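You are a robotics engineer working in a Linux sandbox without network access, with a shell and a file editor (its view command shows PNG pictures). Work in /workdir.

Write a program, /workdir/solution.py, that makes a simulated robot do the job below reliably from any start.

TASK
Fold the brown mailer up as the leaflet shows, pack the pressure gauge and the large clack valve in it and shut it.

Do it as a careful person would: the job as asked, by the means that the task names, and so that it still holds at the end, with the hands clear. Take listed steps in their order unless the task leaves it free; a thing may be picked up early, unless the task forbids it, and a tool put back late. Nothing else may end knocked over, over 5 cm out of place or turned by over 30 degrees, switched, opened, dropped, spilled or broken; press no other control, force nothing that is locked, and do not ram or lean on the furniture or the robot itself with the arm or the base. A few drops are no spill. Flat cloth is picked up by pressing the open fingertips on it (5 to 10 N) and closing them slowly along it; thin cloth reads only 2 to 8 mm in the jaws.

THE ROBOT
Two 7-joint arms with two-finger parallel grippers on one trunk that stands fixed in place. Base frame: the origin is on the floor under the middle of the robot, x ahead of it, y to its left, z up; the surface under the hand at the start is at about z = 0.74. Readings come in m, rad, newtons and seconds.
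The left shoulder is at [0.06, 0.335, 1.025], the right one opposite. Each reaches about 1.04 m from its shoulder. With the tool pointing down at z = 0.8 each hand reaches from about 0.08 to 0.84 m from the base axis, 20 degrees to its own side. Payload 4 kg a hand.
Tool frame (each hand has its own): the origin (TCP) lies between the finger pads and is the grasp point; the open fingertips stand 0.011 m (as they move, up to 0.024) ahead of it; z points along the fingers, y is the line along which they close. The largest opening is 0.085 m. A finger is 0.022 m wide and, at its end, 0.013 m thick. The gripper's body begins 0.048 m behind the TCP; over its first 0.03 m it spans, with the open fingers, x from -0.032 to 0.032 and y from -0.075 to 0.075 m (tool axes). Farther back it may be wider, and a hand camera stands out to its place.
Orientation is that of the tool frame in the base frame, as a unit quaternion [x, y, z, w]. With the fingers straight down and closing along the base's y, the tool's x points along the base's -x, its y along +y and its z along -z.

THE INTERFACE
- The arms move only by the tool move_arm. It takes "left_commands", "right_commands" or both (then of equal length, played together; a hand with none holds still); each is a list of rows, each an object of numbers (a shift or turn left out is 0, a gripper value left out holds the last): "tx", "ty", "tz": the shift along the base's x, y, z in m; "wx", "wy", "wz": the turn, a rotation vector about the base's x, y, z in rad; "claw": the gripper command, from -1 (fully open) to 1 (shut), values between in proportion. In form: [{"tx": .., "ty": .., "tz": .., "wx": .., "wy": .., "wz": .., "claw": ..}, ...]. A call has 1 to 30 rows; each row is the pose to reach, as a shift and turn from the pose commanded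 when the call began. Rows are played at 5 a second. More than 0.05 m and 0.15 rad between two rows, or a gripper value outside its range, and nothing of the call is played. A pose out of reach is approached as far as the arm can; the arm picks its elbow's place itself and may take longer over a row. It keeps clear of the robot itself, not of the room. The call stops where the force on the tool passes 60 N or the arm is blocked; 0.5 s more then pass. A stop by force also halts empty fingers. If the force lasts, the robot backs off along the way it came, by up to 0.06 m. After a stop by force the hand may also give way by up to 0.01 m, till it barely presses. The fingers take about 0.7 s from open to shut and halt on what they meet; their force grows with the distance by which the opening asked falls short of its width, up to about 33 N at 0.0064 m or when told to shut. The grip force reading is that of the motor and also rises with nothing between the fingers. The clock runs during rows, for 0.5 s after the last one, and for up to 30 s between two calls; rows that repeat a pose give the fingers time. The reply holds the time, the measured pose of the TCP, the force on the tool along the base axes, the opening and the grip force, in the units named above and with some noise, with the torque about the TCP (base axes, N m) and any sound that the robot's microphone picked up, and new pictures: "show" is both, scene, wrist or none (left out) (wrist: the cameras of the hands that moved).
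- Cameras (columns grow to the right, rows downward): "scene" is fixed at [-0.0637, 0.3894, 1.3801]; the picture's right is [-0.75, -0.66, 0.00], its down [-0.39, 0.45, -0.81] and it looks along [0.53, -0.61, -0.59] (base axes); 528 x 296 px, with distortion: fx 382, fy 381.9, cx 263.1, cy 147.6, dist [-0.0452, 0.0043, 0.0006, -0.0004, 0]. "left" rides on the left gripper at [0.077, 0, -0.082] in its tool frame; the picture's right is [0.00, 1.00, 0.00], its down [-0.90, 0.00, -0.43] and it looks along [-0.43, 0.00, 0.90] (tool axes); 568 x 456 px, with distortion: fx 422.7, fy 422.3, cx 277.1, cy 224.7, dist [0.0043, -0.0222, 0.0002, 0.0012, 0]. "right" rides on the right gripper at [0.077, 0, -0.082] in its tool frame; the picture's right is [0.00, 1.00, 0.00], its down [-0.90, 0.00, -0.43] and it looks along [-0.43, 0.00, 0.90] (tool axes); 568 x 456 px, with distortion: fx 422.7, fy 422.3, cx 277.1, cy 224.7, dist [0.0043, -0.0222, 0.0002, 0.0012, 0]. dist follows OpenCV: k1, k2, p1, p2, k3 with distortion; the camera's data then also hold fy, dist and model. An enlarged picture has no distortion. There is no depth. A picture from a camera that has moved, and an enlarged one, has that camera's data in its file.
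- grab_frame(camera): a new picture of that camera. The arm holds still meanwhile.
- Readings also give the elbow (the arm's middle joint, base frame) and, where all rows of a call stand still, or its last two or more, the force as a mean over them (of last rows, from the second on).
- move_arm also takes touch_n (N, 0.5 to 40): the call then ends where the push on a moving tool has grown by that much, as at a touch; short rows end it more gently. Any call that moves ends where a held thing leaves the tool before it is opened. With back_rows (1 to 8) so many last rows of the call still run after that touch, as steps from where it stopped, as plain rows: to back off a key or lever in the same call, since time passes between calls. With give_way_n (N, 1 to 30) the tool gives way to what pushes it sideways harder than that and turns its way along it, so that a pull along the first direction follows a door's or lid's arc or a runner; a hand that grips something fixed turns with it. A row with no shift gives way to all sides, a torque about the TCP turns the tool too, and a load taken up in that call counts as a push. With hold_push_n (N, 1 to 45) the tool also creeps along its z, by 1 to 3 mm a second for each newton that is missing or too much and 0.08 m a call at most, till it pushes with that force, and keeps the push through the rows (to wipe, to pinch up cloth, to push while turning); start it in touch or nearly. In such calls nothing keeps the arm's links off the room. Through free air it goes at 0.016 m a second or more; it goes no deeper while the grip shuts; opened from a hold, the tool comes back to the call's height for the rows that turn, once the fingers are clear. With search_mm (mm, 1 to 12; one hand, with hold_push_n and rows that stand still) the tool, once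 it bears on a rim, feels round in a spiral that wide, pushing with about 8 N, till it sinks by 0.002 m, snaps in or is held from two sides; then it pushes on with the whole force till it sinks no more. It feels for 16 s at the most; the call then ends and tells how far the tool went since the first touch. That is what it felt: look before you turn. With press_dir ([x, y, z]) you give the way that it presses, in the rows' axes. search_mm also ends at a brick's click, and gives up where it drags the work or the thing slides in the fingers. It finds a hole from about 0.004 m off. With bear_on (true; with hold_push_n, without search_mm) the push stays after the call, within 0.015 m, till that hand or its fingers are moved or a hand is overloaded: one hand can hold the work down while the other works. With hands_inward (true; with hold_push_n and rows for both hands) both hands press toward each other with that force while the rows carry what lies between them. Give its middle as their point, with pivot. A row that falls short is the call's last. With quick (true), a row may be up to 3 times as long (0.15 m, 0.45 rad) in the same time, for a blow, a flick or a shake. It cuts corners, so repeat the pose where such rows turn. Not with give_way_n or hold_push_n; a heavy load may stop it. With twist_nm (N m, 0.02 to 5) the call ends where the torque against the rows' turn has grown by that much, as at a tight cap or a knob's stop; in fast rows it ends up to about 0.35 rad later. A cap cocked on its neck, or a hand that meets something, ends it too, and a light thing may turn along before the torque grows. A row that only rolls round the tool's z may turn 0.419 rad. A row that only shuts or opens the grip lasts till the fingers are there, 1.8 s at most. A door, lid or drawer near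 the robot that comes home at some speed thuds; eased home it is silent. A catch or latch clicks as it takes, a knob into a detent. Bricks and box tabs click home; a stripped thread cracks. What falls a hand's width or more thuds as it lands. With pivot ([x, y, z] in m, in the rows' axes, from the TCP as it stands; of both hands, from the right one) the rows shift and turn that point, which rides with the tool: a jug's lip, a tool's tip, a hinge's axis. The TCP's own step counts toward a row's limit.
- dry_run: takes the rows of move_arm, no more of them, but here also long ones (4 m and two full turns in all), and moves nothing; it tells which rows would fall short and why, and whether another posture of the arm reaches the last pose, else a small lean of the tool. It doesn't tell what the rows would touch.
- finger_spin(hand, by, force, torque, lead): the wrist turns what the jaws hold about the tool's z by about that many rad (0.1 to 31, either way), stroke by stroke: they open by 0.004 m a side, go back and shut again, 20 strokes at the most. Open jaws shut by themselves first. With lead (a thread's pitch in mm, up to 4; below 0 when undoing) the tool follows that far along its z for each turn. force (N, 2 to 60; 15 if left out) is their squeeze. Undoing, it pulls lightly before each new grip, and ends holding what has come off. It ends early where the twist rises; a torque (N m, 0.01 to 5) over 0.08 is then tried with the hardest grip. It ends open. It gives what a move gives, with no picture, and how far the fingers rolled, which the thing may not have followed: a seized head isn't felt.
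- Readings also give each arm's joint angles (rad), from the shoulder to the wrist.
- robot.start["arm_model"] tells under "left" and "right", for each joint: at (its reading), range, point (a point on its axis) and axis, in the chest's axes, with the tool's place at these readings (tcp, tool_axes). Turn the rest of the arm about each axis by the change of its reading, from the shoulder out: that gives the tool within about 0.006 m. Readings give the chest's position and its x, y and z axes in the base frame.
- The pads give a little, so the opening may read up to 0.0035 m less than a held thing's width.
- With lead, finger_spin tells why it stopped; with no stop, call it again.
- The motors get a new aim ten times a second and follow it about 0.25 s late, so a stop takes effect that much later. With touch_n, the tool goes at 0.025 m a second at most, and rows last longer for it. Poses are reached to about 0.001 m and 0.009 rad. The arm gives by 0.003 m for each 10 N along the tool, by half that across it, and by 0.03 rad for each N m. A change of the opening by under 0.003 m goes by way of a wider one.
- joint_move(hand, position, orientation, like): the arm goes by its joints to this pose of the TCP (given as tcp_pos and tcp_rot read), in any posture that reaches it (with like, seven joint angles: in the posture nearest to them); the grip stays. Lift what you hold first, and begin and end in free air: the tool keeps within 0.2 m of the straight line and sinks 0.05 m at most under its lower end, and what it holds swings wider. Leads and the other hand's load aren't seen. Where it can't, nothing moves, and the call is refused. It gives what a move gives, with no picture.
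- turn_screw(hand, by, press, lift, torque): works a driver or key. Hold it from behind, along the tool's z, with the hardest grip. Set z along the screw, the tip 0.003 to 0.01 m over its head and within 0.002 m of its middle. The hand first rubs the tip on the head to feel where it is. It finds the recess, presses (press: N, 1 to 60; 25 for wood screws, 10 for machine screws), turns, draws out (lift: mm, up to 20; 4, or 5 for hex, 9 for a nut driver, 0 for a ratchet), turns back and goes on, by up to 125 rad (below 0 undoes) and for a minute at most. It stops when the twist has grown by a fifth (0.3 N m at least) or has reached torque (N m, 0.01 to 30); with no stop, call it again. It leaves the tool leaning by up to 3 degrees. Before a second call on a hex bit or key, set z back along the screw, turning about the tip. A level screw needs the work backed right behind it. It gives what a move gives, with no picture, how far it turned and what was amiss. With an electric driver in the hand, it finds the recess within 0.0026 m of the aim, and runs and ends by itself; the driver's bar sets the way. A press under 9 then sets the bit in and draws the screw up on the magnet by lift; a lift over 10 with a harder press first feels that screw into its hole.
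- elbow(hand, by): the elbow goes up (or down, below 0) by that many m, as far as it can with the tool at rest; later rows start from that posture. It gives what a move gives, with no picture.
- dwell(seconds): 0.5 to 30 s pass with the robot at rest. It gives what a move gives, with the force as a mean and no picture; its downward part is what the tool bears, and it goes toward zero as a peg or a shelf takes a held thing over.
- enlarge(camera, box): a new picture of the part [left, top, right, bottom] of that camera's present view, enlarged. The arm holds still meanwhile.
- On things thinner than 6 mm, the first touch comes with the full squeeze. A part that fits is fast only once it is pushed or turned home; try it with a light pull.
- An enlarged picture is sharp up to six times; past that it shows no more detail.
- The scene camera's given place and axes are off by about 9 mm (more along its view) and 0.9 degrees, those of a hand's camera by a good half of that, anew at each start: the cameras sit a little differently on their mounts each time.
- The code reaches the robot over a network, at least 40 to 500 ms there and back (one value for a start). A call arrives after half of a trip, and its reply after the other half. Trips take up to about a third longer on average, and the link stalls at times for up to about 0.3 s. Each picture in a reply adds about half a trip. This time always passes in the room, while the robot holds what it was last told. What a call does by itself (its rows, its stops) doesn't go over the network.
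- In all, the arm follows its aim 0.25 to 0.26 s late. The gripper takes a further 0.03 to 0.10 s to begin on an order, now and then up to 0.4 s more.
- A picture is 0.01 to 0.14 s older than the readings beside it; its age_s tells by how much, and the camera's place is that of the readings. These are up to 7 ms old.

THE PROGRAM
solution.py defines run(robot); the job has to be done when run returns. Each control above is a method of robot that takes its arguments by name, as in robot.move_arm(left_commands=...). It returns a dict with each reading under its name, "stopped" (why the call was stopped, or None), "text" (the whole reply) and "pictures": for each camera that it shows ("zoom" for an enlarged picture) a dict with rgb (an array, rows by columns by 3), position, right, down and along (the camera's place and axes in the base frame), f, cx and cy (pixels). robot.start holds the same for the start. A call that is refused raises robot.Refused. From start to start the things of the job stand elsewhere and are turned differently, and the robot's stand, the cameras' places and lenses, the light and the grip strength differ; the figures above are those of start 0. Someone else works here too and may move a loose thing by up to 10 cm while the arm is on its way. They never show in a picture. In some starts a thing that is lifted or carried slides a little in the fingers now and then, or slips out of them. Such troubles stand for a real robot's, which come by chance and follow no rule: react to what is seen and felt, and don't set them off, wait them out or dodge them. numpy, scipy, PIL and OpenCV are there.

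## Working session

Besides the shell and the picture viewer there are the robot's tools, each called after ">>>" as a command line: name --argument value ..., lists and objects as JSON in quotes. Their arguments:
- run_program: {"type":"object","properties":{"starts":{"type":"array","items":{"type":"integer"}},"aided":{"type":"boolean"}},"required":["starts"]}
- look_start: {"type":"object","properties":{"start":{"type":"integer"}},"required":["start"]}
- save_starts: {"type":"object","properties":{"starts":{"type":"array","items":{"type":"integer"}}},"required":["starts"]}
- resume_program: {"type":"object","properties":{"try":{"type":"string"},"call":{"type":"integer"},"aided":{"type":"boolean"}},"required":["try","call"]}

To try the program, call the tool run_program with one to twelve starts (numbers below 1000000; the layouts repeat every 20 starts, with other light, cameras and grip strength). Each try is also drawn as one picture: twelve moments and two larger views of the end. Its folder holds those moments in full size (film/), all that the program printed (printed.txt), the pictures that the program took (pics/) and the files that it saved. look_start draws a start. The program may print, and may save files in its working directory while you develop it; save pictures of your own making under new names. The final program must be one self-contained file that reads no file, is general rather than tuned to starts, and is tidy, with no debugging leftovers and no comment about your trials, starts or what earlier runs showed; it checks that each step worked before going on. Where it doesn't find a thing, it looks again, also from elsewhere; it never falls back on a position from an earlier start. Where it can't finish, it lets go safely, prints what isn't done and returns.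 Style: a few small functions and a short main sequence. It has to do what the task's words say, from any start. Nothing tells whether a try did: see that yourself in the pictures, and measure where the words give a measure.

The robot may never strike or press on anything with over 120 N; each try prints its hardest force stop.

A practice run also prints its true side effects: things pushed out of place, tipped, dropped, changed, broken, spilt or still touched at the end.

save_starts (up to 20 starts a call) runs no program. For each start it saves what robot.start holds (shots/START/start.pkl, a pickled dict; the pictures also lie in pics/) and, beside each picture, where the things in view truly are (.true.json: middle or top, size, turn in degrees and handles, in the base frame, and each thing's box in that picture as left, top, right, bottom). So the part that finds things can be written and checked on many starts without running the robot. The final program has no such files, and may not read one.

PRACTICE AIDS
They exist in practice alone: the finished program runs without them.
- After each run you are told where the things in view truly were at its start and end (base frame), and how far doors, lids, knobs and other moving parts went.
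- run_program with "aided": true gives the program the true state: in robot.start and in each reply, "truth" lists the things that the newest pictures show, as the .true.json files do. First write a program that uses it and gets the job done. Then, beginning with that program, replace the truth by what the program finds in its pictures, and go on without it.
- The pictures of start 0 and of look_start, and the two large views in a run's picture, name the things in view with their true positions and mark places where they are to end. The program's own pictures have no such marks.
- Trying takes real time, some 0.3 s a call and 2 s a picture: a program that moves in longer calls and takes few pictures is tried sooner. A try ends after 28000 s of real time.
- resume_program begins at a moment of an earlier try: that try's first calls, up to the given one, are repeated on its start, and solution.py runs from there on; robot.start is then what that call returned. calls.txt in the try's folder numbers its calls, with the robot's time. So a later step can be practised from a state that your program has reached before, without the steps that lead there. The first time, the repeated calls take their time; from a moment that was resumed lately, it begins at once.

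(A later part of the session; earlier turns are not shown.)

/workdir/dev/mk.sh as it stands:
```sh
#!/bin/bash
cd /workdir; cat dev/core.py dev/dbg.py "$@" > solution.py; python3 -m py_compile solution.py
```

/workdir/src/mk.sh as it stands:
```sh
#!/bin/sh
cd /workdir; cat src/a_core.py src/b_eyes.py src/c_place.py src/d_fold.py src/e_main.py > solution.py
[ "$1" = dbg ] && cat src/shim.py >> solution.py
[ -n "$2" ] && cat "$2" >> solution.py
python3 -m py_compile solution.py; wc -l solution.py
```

```bash
cd /workdir; cat src/d_fold.py src/e_main.py src/shim.py
```

```text
# ---------------------------------------------------------------- raising the front and back walls

FRONT, BACK = vec(0, -1, 0), vec(0, 1, 0)


def arc(out, length, angle):
    return length * (out * cosd(angle) + UP * sind(angle))


def on_wall(x, out, angle, radius=50):
    """A point on the outer face of the front or the back wall."""
    return vec(x, 0, 1.5) + 51.5 * out + arc(out, radius, angle) + arc(out, 1.5, angle - 90)


def pin(job, hand, angles, *hold):
    """Holds the mailer down with one hand and measures it with the other, again if it had been moved."""
    for _ in range(3):
        expected = job.box
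        job.hold(hand, *hold)
        locate(job, angles, [HAND[-SIDE[hand]]])
        if norm(job.box - expected) < 9:
            return
        job.release(hand)
    raise NotDone('holding the mailer down')


def pin_floor(job, x, y, angles):
    pin(job, 'left', angles, vec(x, y, 3), tool(0, -32), tip(y=7.5), 0, 38, 0.35)


def pin_flap(job, s, angles):
    pin(job, HAND[s], angles, vec(s * 146, 0, 10), tool(-90 * s, 45 * s), tip(85), 80, 35)


def lift_edge(job, x, length, push, top):
    """Lifts the front edge by friction about a crease that far behind it, then lets it go; False if it slipped."""
    R, P, edge = tool(), tip(x=-11), vec(x, -112, 0)
    beside, crease, lifted = edge + 8 * FRONT, edge - length * FRONT, True
    job.path('right', [(beside + [60, -15, 110], R), (beside + 50 * UP, R)] + [(beside + 8 * UP, R)] * 2, P, gap=0)
    job.settle('right')
    for height in (0, 1.3):  # Level with the table's top, the finger may catch on the table's own edge.
        job.path('right', [(beside + height * UP, R)] * 2 + [(edge + 2 * FRONT + height * UP, R)], P)
        if job.force('right') @ FRONT < 3:
            break
    job.shift('right', 0, rest=3, push=-push * FRONT)
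    for low in range(0, top, 18):
        start = job.where('right', P) - arc(FRONT, length, low)
        job.path('right', [(start + arc(FRONT, length, a), R) for a in np.linspace(low, low + 18, 7)[1:]], P,
                 pace=7, push=-arc(FRONT, push, low + 4))
        lifted = job.force('right') @ FRONT > 2.5
        if not lifted:
            break
    job.path('right', [(crease + arc(FRONT, length + 10, a), R) for a in (low + 10, top * 0.6, top / 3, top / 3)], P, pace=25)
    job.settle('right')
    return lifted


def crease_back(job, attempt):
    """Lays the blank square and bends its back crease once, so that the lid's end stands off the table."""
    set_out(job)
    pin_floor(job, -22, 85, FLAT)
    lifted = at_work_place(job, 2) and lift_edge(job, -22, 163, 12 + 2 * attempt, 54)
    job.shift('right', [80, 0, 60])
    job.release('left')
    return lifted


def overbend(job, x, out, R):
    """Holds a wall far over for a while, so that it springs back to upright; False if the finger feels no wall."""
    P = tip(x=-11)
    job.path('right', [(on_wall(x, out, a), R) for a in (135, 150, 150)], P, pace=4)
    p = job.where('right', P)
    reached = np.degrees(np.arctan2(p[2] - 1.5, p @ out - 51.5))
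    job.go('right', on_wall(x, out, 150 + np.clip(145.3 - reached, 0, 8)), R, P, pace=4)
    job.dwell(8)
    return norm(job.force('right')) > 3


def raise_front(job):
    R, leant, P = tool(), tool(0, 15), tip(x=-11)
    pin_floor(job, 24, 25, BACK_CREASED)
    until_done(lambda attempt: lift_edge(job, 24, 60, 16 + attempt, 36), 'lifting the front wall', 4)
    job.path('right', [(vec(24, y, z), R) for y, z in ((-120, 22), (-120, 2), (-114, 2))], P, pace=25)
    job.shift('right', 0, rest=5, push=4 * BACK)
    start = job.where('right', P) - arc(FRONT, 60, 13)
    job.path('right', [(start + arc(FRONT, 60, a), R) for a in np.linspace(13, 45, 8)[1:]], P, pace=10, push=4 * BACK)
    job.path('right', [(vec(35, -75, 31), tool(0, 6)), (vec(55, -45, 32), leant), (on_wall(55, FRONT, 122, 46), leant),
                       (on_wall(55, FRONT, 133), leant)], P, pace=12)
    felt = overbend(job, 55, FRONT, leant)
    job.path('right', [(on_wall(55, FRONT, 130), leant), (on_wall(55, FRONT, 110), leant), (vec(55, -80, 50), tool(0, 10)),
                       (vec(55, -85, 90), R)], P, pace=15)
    job.release('left', 110)
    check(felt, 'raising the front wall')


def raise_back(job):
    """Pushes the back wall up by the lid's end, then slides down the lid onto the wall itself."""
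    R, P, rest = tool(-180), tip(x=-11), BACK_CREASED['back']

    def at(a):
        if a > 90:
            return on_wall(0.4 * a - 76, BACK, a, np.interp(a, [90, 97, 105, 115, 122, 130], [205, 150, 125, 100, 75, 50])), R
        return vec(-40, 51.5, 1.5 - np.interp(a, [rest, rest + 10, 88], [34, 28, 8])) + arc(BACK, 211, a), R

    pin_flap(job, -1, FRONT_UP)
    job.path('right', [(vec(60, 100, 160), tool(-90)), *[(vec(-40, 274, z), tool(-180, 0, -8)) for z in (130, 18)],
                       (vec(-40, 260, 18), R)], P, gap=0)
    job.path('right', [at(a) for a in [*np.linspace(rest, 30, 8), *np.linspace(32, 90, 24), *np.linspace(92, 128, 18)]], P)
    felt = overbend(job, -22, BACK, R)
    job.path('right', [at(a) for a in (140, 128, 122, 115, 105, 97, 90)] + [(vec(-40, 170, z), R) for z in (205, 260)], P)
    job.path('right', [(vec(150, 170, 260), tool(-120, 20)), (vec(220, 0, 150), tool(-90, 45))])
    job.release('left', 40)
    check(felt, 'raising the back wall')


# ---------------------------------------------------------------- folding the ears in

def fold_ear(job, s, end):
    """Sweeps an ear far inward with a fingertip and holds it there a moment."""
    def at(a):
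        r = np.interp(a, [40, 90], [43, 38])
        return (vec(s * (80 + r * cosd(a)), end * (53 - r * sind(a)), np.interp(a, [100, 140], [14, 15.5])),
                tool(-90 * s, s * np.interp(a, [100, 140], [45, 55])))

    R = at(0)[1]
    sweep = [*np.arange(-35, 10, 7), *np.linspace(14, 143, 14), *[143] * 17, *np.arange(130, 40, -15)]
    around = [(vec(s * x, end * y, z), R) for x, y, z in ((160, 20, 35), (156, 55, 18), (152, 78, 14), (140, 82, 14),
                                                              (125, 82, 14))]
    job.path(HAND[s], around[:1], gap=0)
    job.path(HAND[s], [*around[1:], *map(at, sweep), (vec(s * 140, end * 25, 30), R)], pace=20)


def fold_ears(job, s):
    """Folds both ears of a side in and nudges them into line."""
    hand, R, P = HAND[s], tool(-90 * s, 45 * s), tip(24)
    fold_ear(job, s, -1)
    fold_ear(job, s, 1)
    job.path(hand, [(vec(s * 135, 0, 20), R)] * 3, P, gap=24)
    job.path(hand, [(vec(s * x, 0, z), R) for x, z in ((84, 15), (84, 15), (84, 15), (110, 18), (165, 70))], P, pace=10)


def square_walls(job):
    """Nudges the front and back walls upright again."""
    R = tool()
    job.path('left', [(vec(-150, -70, 130), tool(45, -20)), (vec(-35, -98, 110), R), (vec(-35, -95, 45), R)], gap=0)
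    job.path('left', [(vec(-35, y, 45), R) for y in (-78, -65, -65, -65)], pace=6)
    job.path('left', [(vec(-35, y, z), R) for y, z in ((-90, 45), (-90, 100), (-40, 240), (160, 240), (160, 185))])
    job.path('left', [(vec(-35, y, z), R) for y, z in ((90, 188), (50, 195), (50, 195), (50, 195))], pace=12)
    job.path('left', [(vec(-35, 95, 195), R), (vec(-35, 95, 245), R), (vec(-170, 20, 245), R)])


def fold_all_ears(job):
    """Each hand folds the ears of its side while the other holds the mailer; False if an ear still stands out."""
    pin_flap(job, -1, EARS_OUT)
    fold_ears(job, 1)
    job.release('left', 40)
    pin_flap(job, 1, EARS_OUT)
    fold_ears(job, -1)
    square_walls(job)
    job.release('right', 40)
    views = job.look_at_mailer(-85, 240, spin=180) + locate(job, WALLS)
    return not any(view.left_behind(job.box, EARS_OUT, WALLS) for view in views)


# ---------------------------------------------------------------- raising the side walls and rolling them over

def outer_tip(s, gap):
    return tip(max(gap, 3), y=-s * max(gap, 3) / 2)


def key_of(job, sides=(-1, 1)):
    """X and Z of the outer fingertip, the outward lean and the gap, as a mean over hands in mirror image."""
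    keys = []
    for s in sides:
        x, _, z = job.where(HAND[s], outer_tip(s, job.grip[HAND[s]]), aimed=True)
        keys.append((s * x, z, np.degrees(np.arcsin(-s * job.turned(HAND[s]).apply(UP)[0])), job.grip[HAND[s]]))
    return np.mean(keys, 0)


def jaws(job, keys, sides=(-1, 1), y=0., pace=8., **options):
    """Moves hands in mirror image through such keys. The gap changes in steps that the gripper takes directly."""
    rows, a = {HAND[s]: [] for s in sides}, key_of(job, sides)
    gap = a[3]
    for b in np.array(keys, float):
        for x, z, lean, wanted in np.linspace(a, b, int(max(abs(b - a) / [pace, pace, 5, 9])) + 2)[1:]:
            gap = wanted if abs(wanted - gap) >= 3.5 or wanted == 0 else gap
            for s in sides:
                rows[HAND[s]].append(job.row(vec(s * x, y, z), tool(0, s * lean), outer_tip(s, gap), gap))
        a = b
    job.play(rows, **options)


def bend_flaps(job):
    """Lifts the ends of both side flaps by friction, beside their tabs, so that their upper creases give way."""
    beside_tab, squeeze = dict(y=-28), dict(y=-28, hold_push_n=5.5, hands_inward=True)
    job.paths({h: [(vec(SIDE[h] * 178, -28, 100), tool(0, 4 * SIDE[h]))] for h in HANDS}, tip(85), gap=85)
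    jaws(job, [(218, 3, 4, 85)], pace=30, **beside_tab)
    jaws(job, [(218, 3, 4, 85)] * 5 + [(209.5, 3, 4, 85)] * 2, hold_push_n=2.5, **beside_tab)
    jaws(job, [(209, 0, 4, 85)] * 4, **squeeze)
    x = key_of(job)[0]
    jaws(job, [(x + 58 * (cosd(a) - 1), 68 * sind(a), 4, 85) for a in np.linspace(0, 40, 14)[1:]], **squeeze)
    x = key_of(job)[0]
    if x > 185:
        jaws(job, [(x - 8, 49, 4, 85), (x - 14, 52, 4, 85)], pace=4, **beside_tab)
    jaws(job, [(203, 46, 4, 85), (214, 35, 10, 70), (222, 18, 20, 45)], **beside_tab)
    return x > 185


def grip_flaps(job):
    """Bends the side flaps, pushes their ends upright and pinches them; False if a hand holds no card."""
    if bend_flaps(job):
        jaws(job, [(222, 18, 20, 45), (220, 3, 20, 45), (205, 3, 20, 45), (195.3, 16, 24, 45), (183.3, 29, 28, 45),
                   (170.3, 38.4, 30, 45)], pace=6)
        jaws(job, [(147, 30, 0, 30)] + [(147, 30, 0, 0)] * 3)
        if all(1.5 < job.gap(hand) < 5 for hand in HANDS):
            return True
        jaws(job, [(180, 36, 0, 60), (195, 100, 0, 60)])
    locate(job, WALLS)
    return False


def raise_sides(job):
    """Draws the outer walls up by the flaps' ends, then pushes them upright and the ends over the ears."""
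    def link(a):
        return 147 + 59 * (cosd(a) - cosd(7)), 30 + 59 * (sind(a) - sind(7)), 0, 0

    until_done(lambda _: grip_flaps(job), 'gripping the side flaps', 4)
    jaws(job, [link(a) for a in (*np.linspace(12, 66, 11), *[66] * 7, 58, 50, 42, 34, 34)])
    x, z = link(34)[:2]
    jaws(job, [(x + 30, z + 6, 0, 60), (x + 30, z + 6, 0, 60), (x + 45, 125, 5, 60)], pace=15)
    jaws(job, [(235, 110, 25, 60), (225, 30, 33, 60)], pace=20)
    jaws(job, [(150, 24, 48, 60), (115, 32, 48, 60), (86, 44, 48, 60), (86, 44, 48, 60)], y=-8)
    jaws(job, [astride(165, 40, 44), astride(180, 40, 42), astride(200, 40, 36), astride(200, 40, 36)], y=-8)


def astride(angle, radius, height):
    """The key that has one fingertip on the outer wall at this height, the other on the inner wall at this angle."""
    x = 85 - (77.5 + radius * cosd(angle) + 1.5 * sind(angle))
    z = height - (63 + radius * sind(angle) - 1.5 * cosd(angle))
    return 85, height, np.degrees(np.arctan2(-z, x)), np.hypot(x, z)


def latch_side(job, s):
    """Rolls an inner wall down, pinches it to the outer one and presses on top till its tab is in the slot."""
    hand, clicks = HAND[s], job.clicks
    for key in [astride(220, 46, 28), astride(237, 52, 17), (85, 11, 0, 27)] + [(85, 8, 0, gap) for gap in (20, 14, 9, 0)]:
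        jaws(job, [key] * 2, [s], y=-8)
    thickness = job.gap(hand)
    jaws(job, [(90, 8, 0, 22)] * 3, [s], y=-8)
    jaws(job, [(90, 80, 0, 22)], [s], y=-8, pace=20)
    job.go(hand, (s * 80, -8, 76), tool(), gap=0, rest=2)
    job.go(hand, (s * 80, -8, 60), tool(), touch_n=15)
    job.path(hand, [(vec(s * 80, -8, 80), tool()), (vec(s * 190, -8, 130), tool(0, s * 15))])
    check(thickness < 12 and job.clicks > clicks, f'latching the {hand} side wall')


# ---------------------------------------------------------------- packing

def pack(job, name, x):
    """Brings a thing low to the left wall, lifts it over and sets it on the mailer's floor."""
    R = tool(0, -np.sign(x) * 8, -2)

    def way(start):
        wide = min(start[0], -225)
        low = [start, vec(wide, start[1], 28), vec(wide, -5, 28), vec(-150, -5, 28), vec(-140, -5, 80)]
        return [(p, tool()) for p in low] + [(vec(x, -3, 80), R), (vec(x, -3, 25), R)]

    locate(job, TRAY)
    carry(job, name, way, 8, lambda p: all(abs(job.local(p)) < [70, 45, 1]))
    job.go('left', (-170, -40, 130), tool())


# ---------------------------------------------------------------- folding the lid's flaps and shutting it

def on_lid(x, up, inward=0., angle=-4.):
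    """A point of the lid, shut by this angle. The back wall comes upright as the lid starts to shut."""
    hinge = vec(x, np.interp(angle, [-4, 10], [56.8, 54]), 62.4)
    return hinge + arc(FRONT, up, 90 - angle) + arc(FRONT, inward, -angle)


def on_wing(s, angle, up=48):
    return on_lid(s * (72 + 38 * cosd(angle)), up, 38 * sind(angle))


def on_tuck(angle):
    out = 1.5 + 11 * abs(cosd(angle))
    return on_lid(35, 99.6 + 42 * cosd(angle) + out * sind(angle), 42 * sind(angle) - out * cosd(angle))


def fold_wing(job, s, gap):
    """Sweeps a wing round with one finger of the open hand, then pinches it toward the lid."""
    hand, R, P = HAND[s], tool(-90 * s, 45 * s), tip(60, y=-34 * s)
    job.path(hand, [(on_wing(s, -30) + [50 * s, 0, 50], R), (on_wing(s, -30), R)], P, gap=60)
    job.path(hand, [(on_wing(s, a, np.interp(a, [30, 125], [48, 43])), R)
                    for a in (*np.linspace(-30, 30, 9), *np.linspace(42, 125, 8), 125, 125)], P)
    job.go(hand, on_lid(50 * s, 43, max(1, gap / 2 - 1.5)), R, tip(gap), gap=gap, rest=5 + gap)


def leave_wing(job, s):
    job.shift(HAND[s], 0, gap=16)
    job.go(HAND[s], on_lid(50 * s, 43, 14), tool(-90 * s, 45 * s), gap=50, rest=2)
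    job.shift(HAND[s], [90 * s, -10, 50], pace=15)


def square_left_wing(job):
    """Nudges the wing that served as a handle back to a right angle."""
    R = tool(0, 0, -40)
    way = [(-150, 70, 100), (-25, 70, 100), (-25, 54, 36), (-55, 54, 36), (-55, 54, 36), (-55, 54, 36), (-35, 54, 36),
           (-35, 90, 100)]
    job.path('left', [(on_lid(*p), R) for p in way[:3]], gap=0)
    job.path('left', [(on_lid(*p), R) for p in way[3:]], pace=12)


def fold_tuck(job):
    R = tool(0, 18)
    sweep = [-15, *np.linspace(-8, 27, 6), *np.linspace(40, 112, 8), *[112] * 5, *np.linspace(100, 40, 5)]
    job.path('right', [(on_lid(150, 190, 30), tool(-45, 30)), (on_lid(45, 190, -35), R)], gap=0)
    job.path('right', [(on_tuck(a), R) for a in sweep] + [(on_lid(50, 180, 20), R), (on_lid(190, 180, 40), R)])


def fold_flaps(job):
    """The right hand steadies the lid for the left wing; the left keeps hold of that for the other wing and the tuck."""
    R, p = tool(-90, 45), on_lid(52, 60)
    locate(job, TRAY)
    job.paths({'left': [(vec(-190, 20, 170), tool(45, -30))],
               'right': [(vec(200, 0, 170), tool(-45, 30)), (p - 90 * R.apply(UP), R)]}, gap=45)
    job.go('right', p, R, pace=20, rest=1)
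    job.shift('right', 0, gap=0, rest=2)
    check(job.gap('right') > 1.5, 'gripping the lid')
    fold_wing(job, -1, 0)
    check(job.gap('left') > 5, 'folding the left wing')
    job.shift('right', 0, gap=30, rest=2)
    job.shift('right', -120 * R.apply(UP))
    fold_wing(job, 1, 16)
    leave_wing(job, 1)
    fold_tuck(job)
    leave_wing(job, -1)
    square_left_wing(job)
    job.go('left', (-170, -40, 200), tool())
    check(not any(view.left_behind(job.box, TRAY, FLAPS) for view in locate(job, FLAPS)), "folding the lid's flaps")


def astride_lid(angle, clear=0):
    """The pose that has the rear fingertip on the lid, shut by this angle, and the front one on the tuck."""
    lean = np.interp(angle, [0, 55], [-8, 20])
    up = 99.6 - 39 * cosd(70 - angle + lean) / sind(110)
    return on_lid(32, up, -1.5 - clear, angle), tool(-90, 0, -lean)


def start_lid(job, behind):
    """Comes down on the tuck from behind and starts the lid's swing; False if the tuck's end pries the fingers apart."""
    P, (p, R) = tip(42, y=21), astride_lid(-3, 9)
    job.path('right', [(p + [0, behind, z], R) for z in (75, 65)], P, gap=42)
    job.path('right', [(p, R)] * 3 + [astride_lid(a) for a in np.arange(0, 26, 2)], P, pace=8)
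    return job.gap('right') < 62


def shut_lid(job):
    """One fingertip swings the lid down while the other keeps the tuck bent, till the tuck is inside the front wall."""
    P = tip(42, y=21)
    job.hold('left', vec(-77, -15, 66), tool(-90, -30), tip(30, x=-11), 30, 18)
    job.go('right', (150, 20, 240), tool(-60), P)
    until_done(lambda attempt: start_lid(job, 15 - 15 * attempt), 'bending the tuck under', 2)
    job.path('right', [astride_lid(a) for a in np.arange(26, 67, 2)], P, pace=8)
    inside = [(vec(32, y, z), tool(-90, 0, -lean)) for y, z, lean in ((-6.7, 87, 17), (-9, 82, 13), (-10.5, 77, 8))]
    job.path('right', inside, P, pace=3)
    p, R = inside[-1][0], tool(-90)
    job.play({'right': [job.row(p, R, tip(gap, y=gap / 2), gap) for gap in (50, 58, 66, 75, 85, 85)]})
    P = tip(85, y=42.5)
    job.go('right', (32, -18, 61), R, P, pace=3, touch_n=12)
    job.dwell(6)
    down = job.where('right', P)[2] < 64
    job.go('right', (32, -18, 72), R, P, pace=3, rest=3)
    job.path('right', [(vec(32, -18, 130), R), (vec(200, -18, 250), R)], P, pace=20)
    job.release('left', 40)
    job.go('left', (-150, 0, 170), tool(-90, -20), tip(85), gap=85, rest=15)
    job.shift('left', 0, show='wrist')
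    check(down and View(job.reply['pictures']['left'], job.cameras['left']).lid_is_down(job.box), 'shutting the lid')


# ---------------------------------------------------------------- the job

def fold_tray(job):
    job.unwind()
    survey(job)
    until_done(lambda attempt: crease_back(job, attempt), 'creasing the back wall', 4)
    raise_front(job)
    raise_back(job)
    until_done(lambda _: fold_all_ears(job), 'folding the ears in', 2)
    raise_sides(job)
    latch_side(job, -1)
    latch_side(job, 1)


def let_go(job, hand):
    """Ends a hold, sets down a thing that is in the jaws, opens them and lifts the hand clear."""
    if hand in job.pressing:
        job.release(hand)
    if job.grip[hand] == 0 and job.gap(hand) > 25:
        job.shift(hand, (4 - job.where(hand)[2]) * UP, touch_n=4)
    job.shift(hand, 0, gap=max(job.gap(hand), 20) + 10, rest=3, may_stop=True)
    job.shift(hand, max(0, 260 - job.where(hand)[2]) * UP, pace=20, may_stop=True)


def run(robot):
    job = Job(robot)
    to_do = [('fold the mailer up', fold_tray),
             ('pack the pressure gauge', partial(pack, name='pressure gauge', x=26)),
             ('pack the clack valve', partial(pack, name='clack valve', x=-28)),
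             ("fold the lid's flaps", fold_flaps),
             ('shut the mailer', shut_lid)]
    try:
        while to_do:
            to_do[0][1](job)
            to_do.pop(0)
        print('The mailer is folded, packed and shut.')
    except (NotDone, robot.Refused) as trouble:
        print(f'Trouble: {trouble}. Not done:', ', '.join(name for name, _ in to_do))
        for hand in reversed(HANDS):
            with suppress(NotDone, robot.Refused):
                let_go(job, hand)


import pickle, sys, time, traceback
_SHORT={'front wall':'F','back wall':'B','lid':'L','tuck flap':'T'}
for _sd in ('left','right'):
    for _k,_v in {'front ear':'fe','back ear':'be','outer wall':'o','wall top':'t','inner wall':'i','lid wing':'w'}.items(): _SHORT[_sd+' '+_k]=_sd[0]+_v
_LOG=[]; _NOTES=[]
class Spy:
    def __init__(s,robot): s.r=robot; s.start=robot.start; s.Refused=robot.Refused
    def __getattr__(s,name):
        def call(**kw):
            f=sys._getframe(1); stack=[]; job=None
            while f and f.f_code.co_name not in('run','fold_tray'):
                stack.append('%s:%d'%(f.f_code.co_name,f.f_lineno))
                if isinstance(f.f_locals.get('self'),Arms): job=f.f_locals['self']
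                f=f.f_back
            r=getattr(s.r,name)(**kw)
            want={}
            for h in HANDS:
                if h+'_commands' in kw:
                    c=kw[h+'_commands'][-1]; p,R=job.aim[h]
                    want[h]=(p+1000*vec(*[c.get(k,0) for k in('tx','ty','tz')]),(Rot.from_rotvec([c.get(k,0) for k in('wx','wy','wz')])*R).as_quat(),len(kw[h+'_commands']))
            e={k:v for k,v in r.items() if k!='pictures'}
            e.update(stack=stack[::-1],call=name,opts={k:v for k,v in kw.items() if 'commands' not in k},box=job.box.copy(),want=want,notes=list(_NOTES),things=dict(job.things),
                     cams={h:(c.mount.copy(),c.wood) for h,c in job.cameras.items()},pictures={k:dict(v,rgb=cv2.imencode('.png',v['rgb'])[1]) for k,v in (r.get('pictures') or {}).items()},cpu=time.process_time())
            _NOTES.clear(); _LOG.append(e)
            return r
        return call
def _noting(name,f,fmt):
    def g(*a,**k):
        r=f(*a,**k); _NOTES.append((name,fmt(a,r))); return r
    return g
fit=_noting('fit',fit,lambda a,r:r)
View.find=_noting('find',View.find,lambda a,r:(a[1],*r))
_run=run
def run(robot):
    try: _run(Spy(robot))
    except Exception: traceback.print_exc(file=sys.stdout)
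    finally: pickle.dump((_LOG,_NOTES),open('log.pkl','wb'))
```

```bash
cd /workdir; src/mk.sh dbg
```

```text
1141 solution.py
```

>>> run_program --starts '[63,64,65,66,67,68,69,70,71,72,73,74]' --aided true

```text
start 63: the program ran to its end; ended at 711 s after 279 calls; force stops 0; side effects: none; picture: runs/070_start63/film.png
truly, at the start (base frame, m): brown mailer middle [0.481, -0.114, 0.741], turned -103.0 degrees; pressure gauge middle [0.705, 0.145, 0.748], turned 177.0 degrees; brown mailer inside top [0.485, -0.115, 0.743], turned -103.0 degrees; large clack valve middle [0.428, 0.094, 0.749], turned -97.0 degrees; brown mailer right back ear middle [0.537, -0.232, 0.741], turned to 0.0 degrees (shut 90.0, open 0.0); brown mailer right lid wing middle [0.619, -0.242, 0.741], turned to 0.0 degrees (shut 90.0, open 0.0); brown mailer right wall top middle [0.448, -0.258, 0.741], turned to -0.0 degrees (shut 90.0, open 0.0); brown mailer right outer wall middle [0.456, -0.225, 0.741], turned to -0.0 degrees (shut 90.0, open 0.0); brown mailer right inner wall middle [0.441, -0.29, 0.741], turned to -0.0 degrees (shut 90.0, open 0.0); brown mailer lid middle [0.64, -0.15, 0.741], turned to -0.0 degrees (shut 90.0, open 0.0); brown mailer back wall middle [0.561, -0.132, 0.741], turned to -0.0 degrees (shut 90.0, open 0.0); brown mailer left inner wall middle [0.522, 0.062, 0.741], turned to -0.0 degrees (shut 90.0, open 0.0); brown mailer left wall top middle [0.514, 0.03, 0.741], turned to -0.0 degrees (shut 90.0, open 0.0); brown mailer tuck flap middle [0.714, -0.167, 0.741], turned to -0.0 degrees (shut 90.0, open 0.0); whistle bowl middle [0.627, 0.295, 0.799], turned -90.0 degrees; whistle disc middle [0.559, 0.293, 0.758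], turned -90.0 degrees
truly, at the end (base frame, m): brown mailer left wall top middle [0.437, -0.046, 0.803], turned to 85.0 degrees (shut 90.0, open 0.0); brown mailer left lid wing middle [0.438, -0.054, 0.779], turned to 89.1 degrees (shut 90.0, open 0.0); brown mailer left outer wall middle [0.437, -0.042, 0.772], turned to 89.6 degrees (shut 90.0, open 0.0); brown mailer left front ear middle [0.406, -0.046, 0.772], turned to 89.4 degrees (shut 90.0, open 0.0); brown mailer lid middle [0.437, -0.126, 0.801], turned to 90.4 degrees (shut 90.0, open 0.0); brown mailer tuck flap middle [0.388, -0.126, 0.773], turned to 89.0 degrees (shut 90.0, open 0.0); brown mailer back wall middle [0.488, -0.126, 0.772], turned to 91.3 degrees (shut 90.0, open 0.0); brown mailer front wall middle [0.383, -0.126, 0.772], turned to 85.7 degrees (shut 90.0, open 0.0); brown mailer right wall top middle [0.437, -0.206, 0.803], turned to 89.8 degrees (shut 90.0, open 0.0); brown mailer right front ear middle [0.406, -0.206, 0.772], turned to 89.4 degrees (shut 90.0, open 0.0); brown mailer right lid wing middle [0.437, -0.198, 0.779], turned to 89.8 degrees (shut 90.0, open 0.0); brown mailer right outer wall middle [0.437, -0.21, 0.772], turned to 89.5 degrees (shut 90.0, open 0.0); brown mailer right inner wall middle [0.437, -0.202, 0.773], turned to 89.6 degrees (shut 90.0, open 0.0); whistle disc middle [0.559, 0.293, 0.758], turned -90.0 degrees; whistle bowl middle [0.627, 0.295, 0.799], turned -90.0 degrees; copper washer middle [0.563, 0.35, 0.759], turned -90.0 degrees
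truly, parts that move: brown mailer right back ear turns from 90 (shut) to 0 (open) degrees: 0 at the start, -27.8 to 148.1 on the way, 89.4 at the end; brown mailer right lid wing turns from 90 (shut) to 0 (open) degrees: 0 at the start, 0 to 154.8 on the way, 89.8 at the end; brown mailer right wall top turns from 90 (shut) to 0 (open) degrees: -0 at the start, -1.5 to 97.4 on the way, 89.8 at the end; brown mailer right outer wall turns from 90 (shut) to 0 (open) degrees: -0 at the start, -0 to 90.4 on the way, 89.5 at the end; brown mailer right inner wall turns from 90 (shut) to 0 (open) degrees: -0 at the start, -0 to 99.3 on the way, 89.6 at the end; brown mailer lid turns from 90 (shut) to 0 (open) degrees: -0 at the start, -1 to 90.5 on the way, 90.4 at the end; brown mailer back wall turns from 90 (shut) to 0 (open) degrees: -0 at the start, -0 to 148.3 on the way, 91.3 at the end; brown mailer left inner wall turns from 90 (shut) to 0 (open) degrees: -0 at the start, -0 to 100.6 on the way, 94.3 at the end
The mailer is folded, packed and shut.

start 64: the program ran to its end; ended at 850 s after 314 calls; force stops 0; side effects: none; picture: runs/070_start64/film.png
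truly, at the start (base frame, m): brown mailer middle [0.408, -0.259, 0.741], turned -99.0 degrees; pressure gauge middle [0.456, 0.113, 0.748], turned -128.0 degrees; brown mailer inside top [0.412, -0.26, 0.743], turned -99.0 degrees; large clack valve middle [0.393, 0.026, 0.749], turned -164.0 degrees; brown mailer left inner wall middle [0.436, -0.081, 0.741], turned to -0.0 degrees (shut 90.0, open 0.0); brown mailer left wall top middle [0.431, -0.113, 0.741], turned to -0.0 degrees (shut 90.0, open 0.0); brown mailer left outer wall middle [0.426, -0.147, 0.741], turned to -0.0 degrees (shut 90.0, open 0.0); whistle bowl middle [0.477, 0.245, 0.799], turned -90.0 degrees; brown mailer left back ear middle [0.504, -0.171, 0.741], turned to 0.0 degrees (shut 90.0, open 0.0); brown mailer left front ear middle [0.345, -0.146, 0.741], turned to -0.0 degrees (shut 90.0, open 0.0); brown mailer right lid wing middle [0.554, -0.378, 0.741], turned to 0.0 degrees (shut 90.0, open 0.0); whistle disc middle [0.409, 0.243, 0.758], turned -90.0 degrees; brown mailer right back ear middle [0.472, -0.373, 0.741], turned to 0.0 degrees (shut 90.0, open 0.0); brown mailer right inner wall middle [0.38, -0.438, 0.741], turned to -0.0 degrees (shut 90.0, open 0.0); green t-shirt middle [0.407, -0.709, 0.773]; brown mailer right wall top middle [0.385, -0.406, 0.741], turned to -0.0 degrees (shut 90.0, open 0.0)
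truly, at the end (base frame, m): brown mailer middle [0.4, -0.121, 0.741], turned -91.0 degrees; brown mailer left wall top middle [0.401, -0.041, 0.803], turned to 85.6 degrees (shut 90.0, open 0.0); brown mailer left lid wing middle [0.401, -0.05, 0.779], turned to 92.0 degrees (shut 90.0, open 0.0); brown mailer left outer wall middle [0.401, -0.037, 0.772], turned to 89.6 degrees (shut 90.0, open 0.0); brown mailer left inner wall middle [0.401, -0.045, 0.773], turned to 93.7 degrees (shut 90.0, open 0.0); brown mailer left front ear middle [0.37, -0.04, 0.772], turned to 89.4 degrees (shut 90.0, open 0.0); brown mailer lid middle [0.4, -0.121, 0.802], turned to 89.9 degrees (shut 90.0, open 0.0); brown mailer tuck flap middle [0.35, -0.12, 0.774], turned to 89.5 degrees (shut 90.0, open 0.0); brown mailer back wall middle [0.45, -0.122, 0.772], turned to 91.3 degrees (shut 90.0, open 0.0); brown mailer front wall middle [0.346, -0.12, 0.772], turned to 85.8 degrees (shut 90.0, open 0.0); brown mailer right wall top middle [0.398, -0.201, 0.803], turned to 89.5 degrees (shut 90.0, open 0.0); brown mailer right front ear middle [0.367, -0.201, 0.772], turned to 89.4 degrees (shut 90.0, open 0.0); brown mailer right outer wall middle [0.398, -0.205, 0.772], turned to 89.5 degrees (shut 90.0, open 0.0); brown mailer right inner wall middle [0.399, -0.197, 0.773], turned to 89.8 degrees (shut 90.0, open 0.0); mailer leaflet middle [0.776, -0.207, 0.873], turned -90.0 degrees
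truly, parts that move: brown mailer left inner wall turns from 90 (shut) to 0 (open) degrees: -0 at the start, -0 to 108.7 on the way, 93.7 at the end; brown mailer left wall top turns from 90 (shut) to 0 (open) degrees: -0 at the start, -1.3 to 97.5 on the way, 85.6 at the end; brown mailer left outer wall turns from 90 (shut) to 0 (open) degrees: -0 at the start, -0.3 to 90.4 on the way, 89.6 at the end; brown mailer left back ear turns from 90 (shut) to 0 (open) degrees: 0 at the start, -27.8 to 152.4 on the way, 89.5 at the end; brown mailer left front ear turns from 90 (shut) to 0 (open) degrees: -0 at the start, -27.9 to 149.1 on the way, 89.4 at the end; brown mailer right lid wing turns from 90 (shut) to 0 (open) degrees: 0 at the start, 0 to 157.8 on the way, 91.3 at the end; brown mailer right back ear turns from 90 (shut) to 0 (open) degrees: 0 at the start, -27.8 to 150.5 on the way, 89.4 at the end; brown mailer right inner wall turns from 90 (shut) to 0 (open) degrees: -0 at the start, -0 to 102.7 on the way, 89.8 at the end
The mailer is folded, packed and shut.

start 65: the program ran to its end; ended at 667 s after 279 calls; force stops 0; side effects: none; picture: runs/070_start65/film.png
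truly, at the start (base frame, m): brown mailer middle [0.456, 0.004, 0.741], turned -120.0 degrees; pressure gauge middle [0.401, 0.263, 0.748], turned -79.0 degrees; brown mailer inside top [0.459, 0.002, 0.743], turned -120.0 degrees; large clack valve middle [0.351, 0.155, 0.749], turned 26.0 degrees; whistle bowl middle [0.527, 0.395, 0.799], turned -90.0 degrees; whistle bell middle [0.533, 0.465, 0.773], turned -90.0 degrees; whistle disc middle [0.459, 0.393, 0.758], turned -90.0 degrees; brown mailer back wall middle [0.527, -0.037, 0.741], turned to -0.0 degrees (shut 90.0, open 0.0); copper washer middle [0.463, 0.45, 0.759], turned -90.0 degrees; brown mailer lid middle [0.597, -0.076, 0.741], turned to -0.0 degrees (shut 90.0, open 0.0); brown mailer right lid wing middle [0.55, -0.158, 0.741], turned to 0.0 degrees (shut 90.0, open 0.0); brown mailer right back ear middle [0.475, -0.125, 0.741], turned to 0.0 degrees (shut 90.0, open 0.0); brown mailer tuck flap middle [0.664, -0.114, 0.741], turned to -0.0 degrees (shut 90.0, open 0.0); brown mailer right outer wall middle [0.399, -0.095, 0.741], turned to -0.0 degrees (shut 90.0, open 0.0); spacer sleeve middle [0.533, 0.53, 0.771], turned -90.0 degrees; valve bonnet middle [0.463, 0.515, 0.768], turned -90.0 degrees
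truly, at the end (base frame, m): brown mailer middle [0.431, -0.122, 0.741], turned -91.0 degrees; brown mailer left wall top middle [0.432, -0.042, 0.803], turned to 85.8 degrees (shut 90.0, open 0.0); brown mailer left outer wall middle [0.432, -0.039, 0.772], turned to 89.5 degrees (shut 90.0, open 0.0); brown mailer left lid wing middle [0.433, -0.051, 0.778], turned to 91.8 degrees (shut 90.0, open 0.0); brown mailer left inner wall middle [0.432, -0.046, 0.773], turned to 93.5 degrees (shut 90.0, open 0.0); brown mailer left front ear middle [0.401, -0.042, 0.772], turned to 89.4 degrees (shut 90.0, open 0.0); brown mailer lid middle [0.431, -0.122, 0.8], turned to 91.3 degrees (shut 90.0, open 0.0); brown mailer tuck flap middle [0.382, -0.122, 0.771], turned to 88.2 degrees (shut 90.0, open 0.0); brown mailer back wall middle [0.482, -0.123, 0.772], turned to 91.2 degrees (shut 90.0, open 0.0); brown mailer front wall middle [0.378, -0.121, 0.772], turned to 86.3 degrees (shut 90.0, open 0.0); brown mailer right wall top middle [0.43, -0.202, 0.803], turned to 88.7 degrees (shut 90.0, open 0.0); brown mailer right front ear middle [0.399, -0.202, 0.772], turned to 89.4 degrees (shut 90.0, open 0.0); brown mailer right outer wall middle [0.43, -0.206, 0.772], turned to 89.5 degrees (shut 90.0, open 0.0); brown mailer right inner wall middle [0.43, -0.199, 0.773], turned to 90.6 degrees (shut 90.0, open 0.0); green t-shirt middle [0.457, -0.559, 0.773]; whistle bowl middle [0.527, 0.395, 0.799], turned -90.0 degrees
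truly, parts that move: brown mailer back wall turns from 90 (shut) to 0 (open) degrees: -0 at the start, -0 to 148.9 on the way, 91.2 at the end; brown mailer lid turns from 90 (shut) to 0 (open) degrees: -0 at the start, -0.9 to 91.3 on the way, 91.3 at the end; brown mailer right lid wing turns from 90 (shut) to 0 (open) degrees: 0 at the start, 0 to 154.8 on the way, 89.4 at the end; brown mailer right back ear turns from 90 (shut) to 0 (open) degrees: 0 at the start, -29.9 to 147.8 on the way, 89.4 at the end; brown mailer tuck flap turns from 90 (shut) to 0 (open) degrees: -0 at the start, -0 to 113.2 on the way, 88.2 at the end; brown mailer right outer wall turns from 90 (shut) to 0 (open) degrees: -0 at the start, -0.1 to 90.4 on the way, 89.5 at the end; brown mailer left lid wing turns from 90 (shut) to 0 (open) degrees: 0 at the start, 0 to 172 on the way, 91.8 at the end; brown mailer left back ear turns from 90 (shut) to 0 (open) degrees: 0 at the start, -29.9 to 153.5 on the way, 89.5 at the end
The mailer is folded, packed and shut.

start 66: the program ran to its end; ended at 738 s after 281 calls; force stops 0; side effects: none; picture: runs/070_start66/film.png
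truly, at the start (base frame, m): brown mailer middle [0.345, -0.204, 0.741], turned -68.0 degrees; pressure gauge middle [0.505, 0.029, 0.748], turned 154.0 degrees; brown mailer inside top [0.349, -0.203, 0.743], turned -68.0 degrees; large clack valve middle [0.445, 0.187, 0.749], turned -87.0 degrees; whistle bowl middle [0.477, 0.345, 0.799], turned -90.0 degrees; brown mailer right back ear middle [0.458, -0.269, 0.741], turned to 0.0 degrees (shut 90.0, open 0.0); brown mailer right lid wing middle [0.531, -0.231, 0.741], turned to 0.0 degrees (shut 90.0, open 0.0); brown mailer left lid wing middle [0.461, -0.056, 0.741], turned to 0.0 degrees (shut 90.0, open 0.0); brown mailer right wall top middle [0.401, -0.341, 0.741], turned to -0.0 degrees (shut 90.0, open 0.0); brown mailer right outer wall middle [0.388, -0.31, 0.741], turned to -0.0 degrees (shut 90.0, open 0.0); brown mailer right inner wall middle [0.413, -0.372, 0.741], turned to -0.0 degrees (shut 90.0, open 0.0); brown mailer back wall middle [0.422, -0.173, 0.741], turned to -0.0 degrees (shut 90.0, open 0.0); brown mailer lid middle [0.496, -0.143, 0.741], turned to -0.0 degrees (shut 90.0, open 0.0); brown mailer tuck flap middle [0.567, -0.115, 0.741], turned to -0.0 degrees (shut 90.0, open 0.0); brown mailer left back ear middle [0.382, -0.079, 0.741], turned to 0.0 degrees (shut 90.0, open 0.0); mailer leaflet middle [0.773, -0.165, 0.873], turned -93.0 degrees
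truly, at the end (base frame, m): brown mailer middle [0.394, -0.127, 0.741], turned -89.0 degrees; brown mailer left wall top middle [0.392, -0.047, 0.803], turned to 86.4 degrees (shut 90.0, open 0.0); brown mailer left lid wing middle [0.393, -0.055, 0.779], turned to 90.2 degrees (shut 90.0, open 0.0); brown mailer left outer wall middle [0.392, -0.044, 0.772], turned to 89.5 degrees (shut 90.0, open 0.0); brown mailer left inner wall middle [0.392, -0.051, 0.773], turned to 92.9 degrees (shut 90.0, open 0.0); brown mailer left front ear middle [0.361, -0.048, 0.772], turned to 89.4 degrees (shut 90.0, open 0.0); brown mailer lid middle [0.394, -0.127, 0.801], turned to 90.5 degrees (shut 90.0, open 0.0); brown mailer tuck flap middle [0.345, -0.129, 0.772], turned to 88.9 degrees (shut 90.0, open 0.0); brown mailer back wall middle [0.445, -0.126, 0.772], turned to 91.3 degrees (shut 90.0, open 0.0); brown mailer front wall middle [0.341, -0.129, 0.772], turned to 85.8 degrees (shut 90.0, open 0.0); brown mailer right wall top middle [0.396, -0.208, 0.803], turned to 84.2 degrees (shut 90.0, open 0.0); brown mailer right front ear middle [0.365, -0.208, 0.772], turned to 89.4 degrees (shut 90.0, open 0.0); brown mailer right outer wall middle [0.396, -0.211, 0.772], turned to 89.6 degrees (shut 90.0, open 0.0); brown mailer right inner wall middle [0.396, -0.204, 0.774], turned to 95.1 degrees (shut 90.0, open 0.0); whistle disc middle [0.409, 0.343, 0.758], turned -90.0 degrees; whistle bowl middle [0.477, 0.345, 0.799], turned -90.0 degrees
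truly, parts that move: brown mailer right back ear turns from 90 (shut) to 0 (open) degrees: 0 at the start, -27.8 to 152.5 on the way, 89.4 at the end; brown mailer right lid wing turns from 90 (shut) to 0 (open) degrees: 0 at the start, 0 to 154.4 on the way, 89.4 at the end; brown mailer left lid wing turns from 90 (shut) to 0 (open) degrees: 0 at the start, 0 to 172 on the way, 90.2 at the end; brown mailer right wall top turns from 90 (shut) to 0 (open) degrees: -0 at the start, -1 to 97.7 on the way, 84.2 at the end; brown mailer right outer wall turns from 90 (shut) to 0 (open) degrees: -0 at the start, -0 to 90.4 on the way, 89.6 at the end; brown mailer right inner wall turns from 90 (shut) to 0 (open) degrees: -0 at the start, -0 to 102.9 on the way, 95.1 at the end; brown mailer back wall turns from 90 (shut) to 0 (open) degrees: -0 at the start, -0 to 148.2 on the way, 91.3 at the end; brown mailer lid turns from 90 (shut) to 0 (open) degrees: -0 at the start, -0.7 to 90.6 on the way, 90.5 at the end
The mailer is folded, packed and shut.

start 67: the program ran to its end; ended at 700 s after 282 calls; force stops 0; side effects: none; picture: runs/070_start67/film.png
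truly, at the start (base frame, m): brown mailer middle [0.451, -0.131, 0.741], turned -124.0 degrees; pressure gauge middle [0.351, 0.188, 0.748], turned -100.0 degrees; brown mailer inside top [0.454, -0.133, 0.743], turned -124.0 degrees; large clack valve middle [0.473, 0.128, 0.749], turned -153.0 degrees; whistle bowl middle [0.527, 0.295, 0.799], turned -90.0 degrees; whistle disc middle [0.459, 0.293, 0.758], turned -90.0 degrees; whistle bell middle [0.533, 0.365, 0.773], turned -90.0 degrees; copper washer middle [0.463, 0.35, 0.759], turned -90.0 degrees; brown mailer left inner wall middle [0.551, 0.019, 0.741], turned to -0.0 degrees (shut 90.0, open 0.0); brown mailer left wall top middle [0.533, -0.008, 0.741], turned to -0.0 degrees (shut 90.0, open 0.0); brown mailer left front ear middle [0.441, -0.001, 0.741], turned to -0.0 degrees (shut 90.0, open 0.0); valve bonnet middle [0.463, 0.415, 0.768], turned -90.0 degrees; spacer sleeve middle [0.533, 0.43, 0.771], turned -90.0 degrees; brown mailer right back ear middle [0.461, -0.261, 0.741], turned to 0.0 degrees (shut 90.0, open 0.0); brown mailer left outer wall middle [0.514, -0.036, 0.741], turned to -0.0 degrees (shut 90.0, open 0.0); brown mailer back wall middle [0.52, -0.177, 0.741], turned to -0.0 degrees (shut 90.0, open 0.0)
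truly, at the end (base frame, m): brown mailer middle [0.437, -0.129, 0.741], turned -91.0 degrees; brown mailer left wall top middle [0.438, -0.049, 0.803], turned to 84.3 degrees (shut 90.0, open 0.0); brown mailer left outer wall middle [0.438, -0.045, 0.772], turned to 89.6 degrees (shut 90.0, open 0.0); brown mailer left lid wing middle [0.439, -0.057, 0.778], turned to 90.0 degrees (shut 90.0, open 0.0); brown mailer left inner wall middle [0.438, -0.053, 0.774], turned to 95.0 degrees (shut 90.0, open 0.0); brown mailer left front ear middle [0.407, -0.049, 0.772], turned to 89.4 degrees (shut 90.0, open 0.0); brown mailer lid middle [0.438, -0.129, 0.8], turned to 91.3 degrees (shut 90.0, open 0.0); brown mailer tuck flap middle [0.388, -0.129, 0.771], turned to 88.2 degrees (shut 90.0, open 0.0); brown mailer back wall middle [0.488, -0.129, 0.772], turned to 91.3 degrees (shut 90.0, open 0.0); brown mailer front wall middle [0.384, -0.128, 0.772], turned to 86.3 degrees (shut 90.0, open 0.0); brown mailer right wall top middle [0.437, -0.209, 0.803], turned to 87.9 degrees (shut 90.0, open 0.0); brown mailer right front ear middle [0.406, -0.209, 0.772], turned to 89.4 degrees (shut 90.0, open 0.0); brown mailer right outer wall middle [0.436, -0.213, 0.772], turned to 89.5 degrees (shut 90.0, open 0.0); brown mailer right inner wall middle [0.437, -0.205, 0.773], turned to 91.4 degrees (shut 90.0, open 0.0); green t-shirt middle [0.457, -0.659, 0.773]; valve bonnet middle [0.463, 0.415, 0.768], turned -90.0 degrees
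truly, parts that move: brown mailer left inner wall turns from 90 (shut) to 0 (open) degrees: -0 at the start, -0 to 107.4 on the way, 95 at the end; brown mailer left wall top turns from 90 (shut) to 0 (open) degrees: -0 at the start, -1.1 to 98.5 on the way, 84.3 at the end; brown mailer left front ear turns from 90 (shut) to 0 (open) degrees: -0 at the start, -27.9 to 150.6 on the way, 89.4 at the end; brown mailer right back ear turns from 90 (shut) to 0 (open) degrees: 0 at the start, -27.8 to 153.3 on the way, 89.4 at the end; brown mailer left outer wall turns from 90 (shut) to 0 (open) degrees: -0 at the start, -0.7 to 90.4 on the way, 89.6 at the end; brown mailer back wall turns from 90 (shut) to 0 (open) degrees: -0 at the start, -0 to 148.1 on the way, 91.3 at the end; brown mailer right lid wing turns from 90 (shut) to 0 (open) degrees: 0 at the start, -0.1 to 158.2 on the way, 91.7 at the end; brown mailer lid turns from 90 (shut) to 0 (open) degrees: -0 at the start, -0.5 to 91.4 on the way, 91.3 at the end
The mailer is folded, packed and shut.

start 68: the program ran to its end; ended at 674 s after 261 calls; force stops 0; side effects: none; picture: runs/070_start68/film.png
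truly, at the start (base frame, m): brown mailer middle [0.313, -0.096, 0.741], turned -68.0 degrees; pressure gauge middle [0.52, 0.157, 0.748], turned -45.0 degrees; brown mailer inside top [0.316, -0.094, 0.743], turned -68.0 degrees; large clack valve middle [0.39, 0.279, 0.749], turned 11.0 degrees; whistle bowl middle [0.477, 0.395, 0.799], turned -90.0 degrees; whistle disc middle [0.409, 0.393, 0.758], turned -90.0 degrees; brown mailer left lid wing middle [0.427, 0.053, 0.741], turned to 0.0 degrees (shut 90.0, open 0.0); whistle bell middle [0.483, 0.465, 0.773], turned -90.0 degrees; brown mailer right back ear middle [0.426, -0.16, 0.741], turned to 0.0 degrees (shut 90.0, open 0.0); brown mailer right outer wall middle [0.356, -0.201, 0.741], turned to -0.0 degrees (shut 90.0, open 0.0); copper washer middle [0.413, 0.45, 0.759], turned -90.0 degrees; brown mailer right wall top middle [0.369, -0.232, 0.741], turned to -0.0 degrees (shut 90.0, open 0.0); brown mailer right inner wall middle [0.382, -0.263, 0.741], turned to -0.0 degrees (shut 90.0, open 0.0); brown mailer right lid wing middle [0.499, -0.121, 0.741], turned to 0.0 degrees (shut 90.0, open 0.0); brown mailer tuck flap middle [0.534, -0.004, 0.741], turned to -0.0 degrees (shut 90.0, open 0.0); brown mailer back wall middle [0.389, -0.064, 0.741], turned to -0.0 degrees (shut 90.0, open 0.0)
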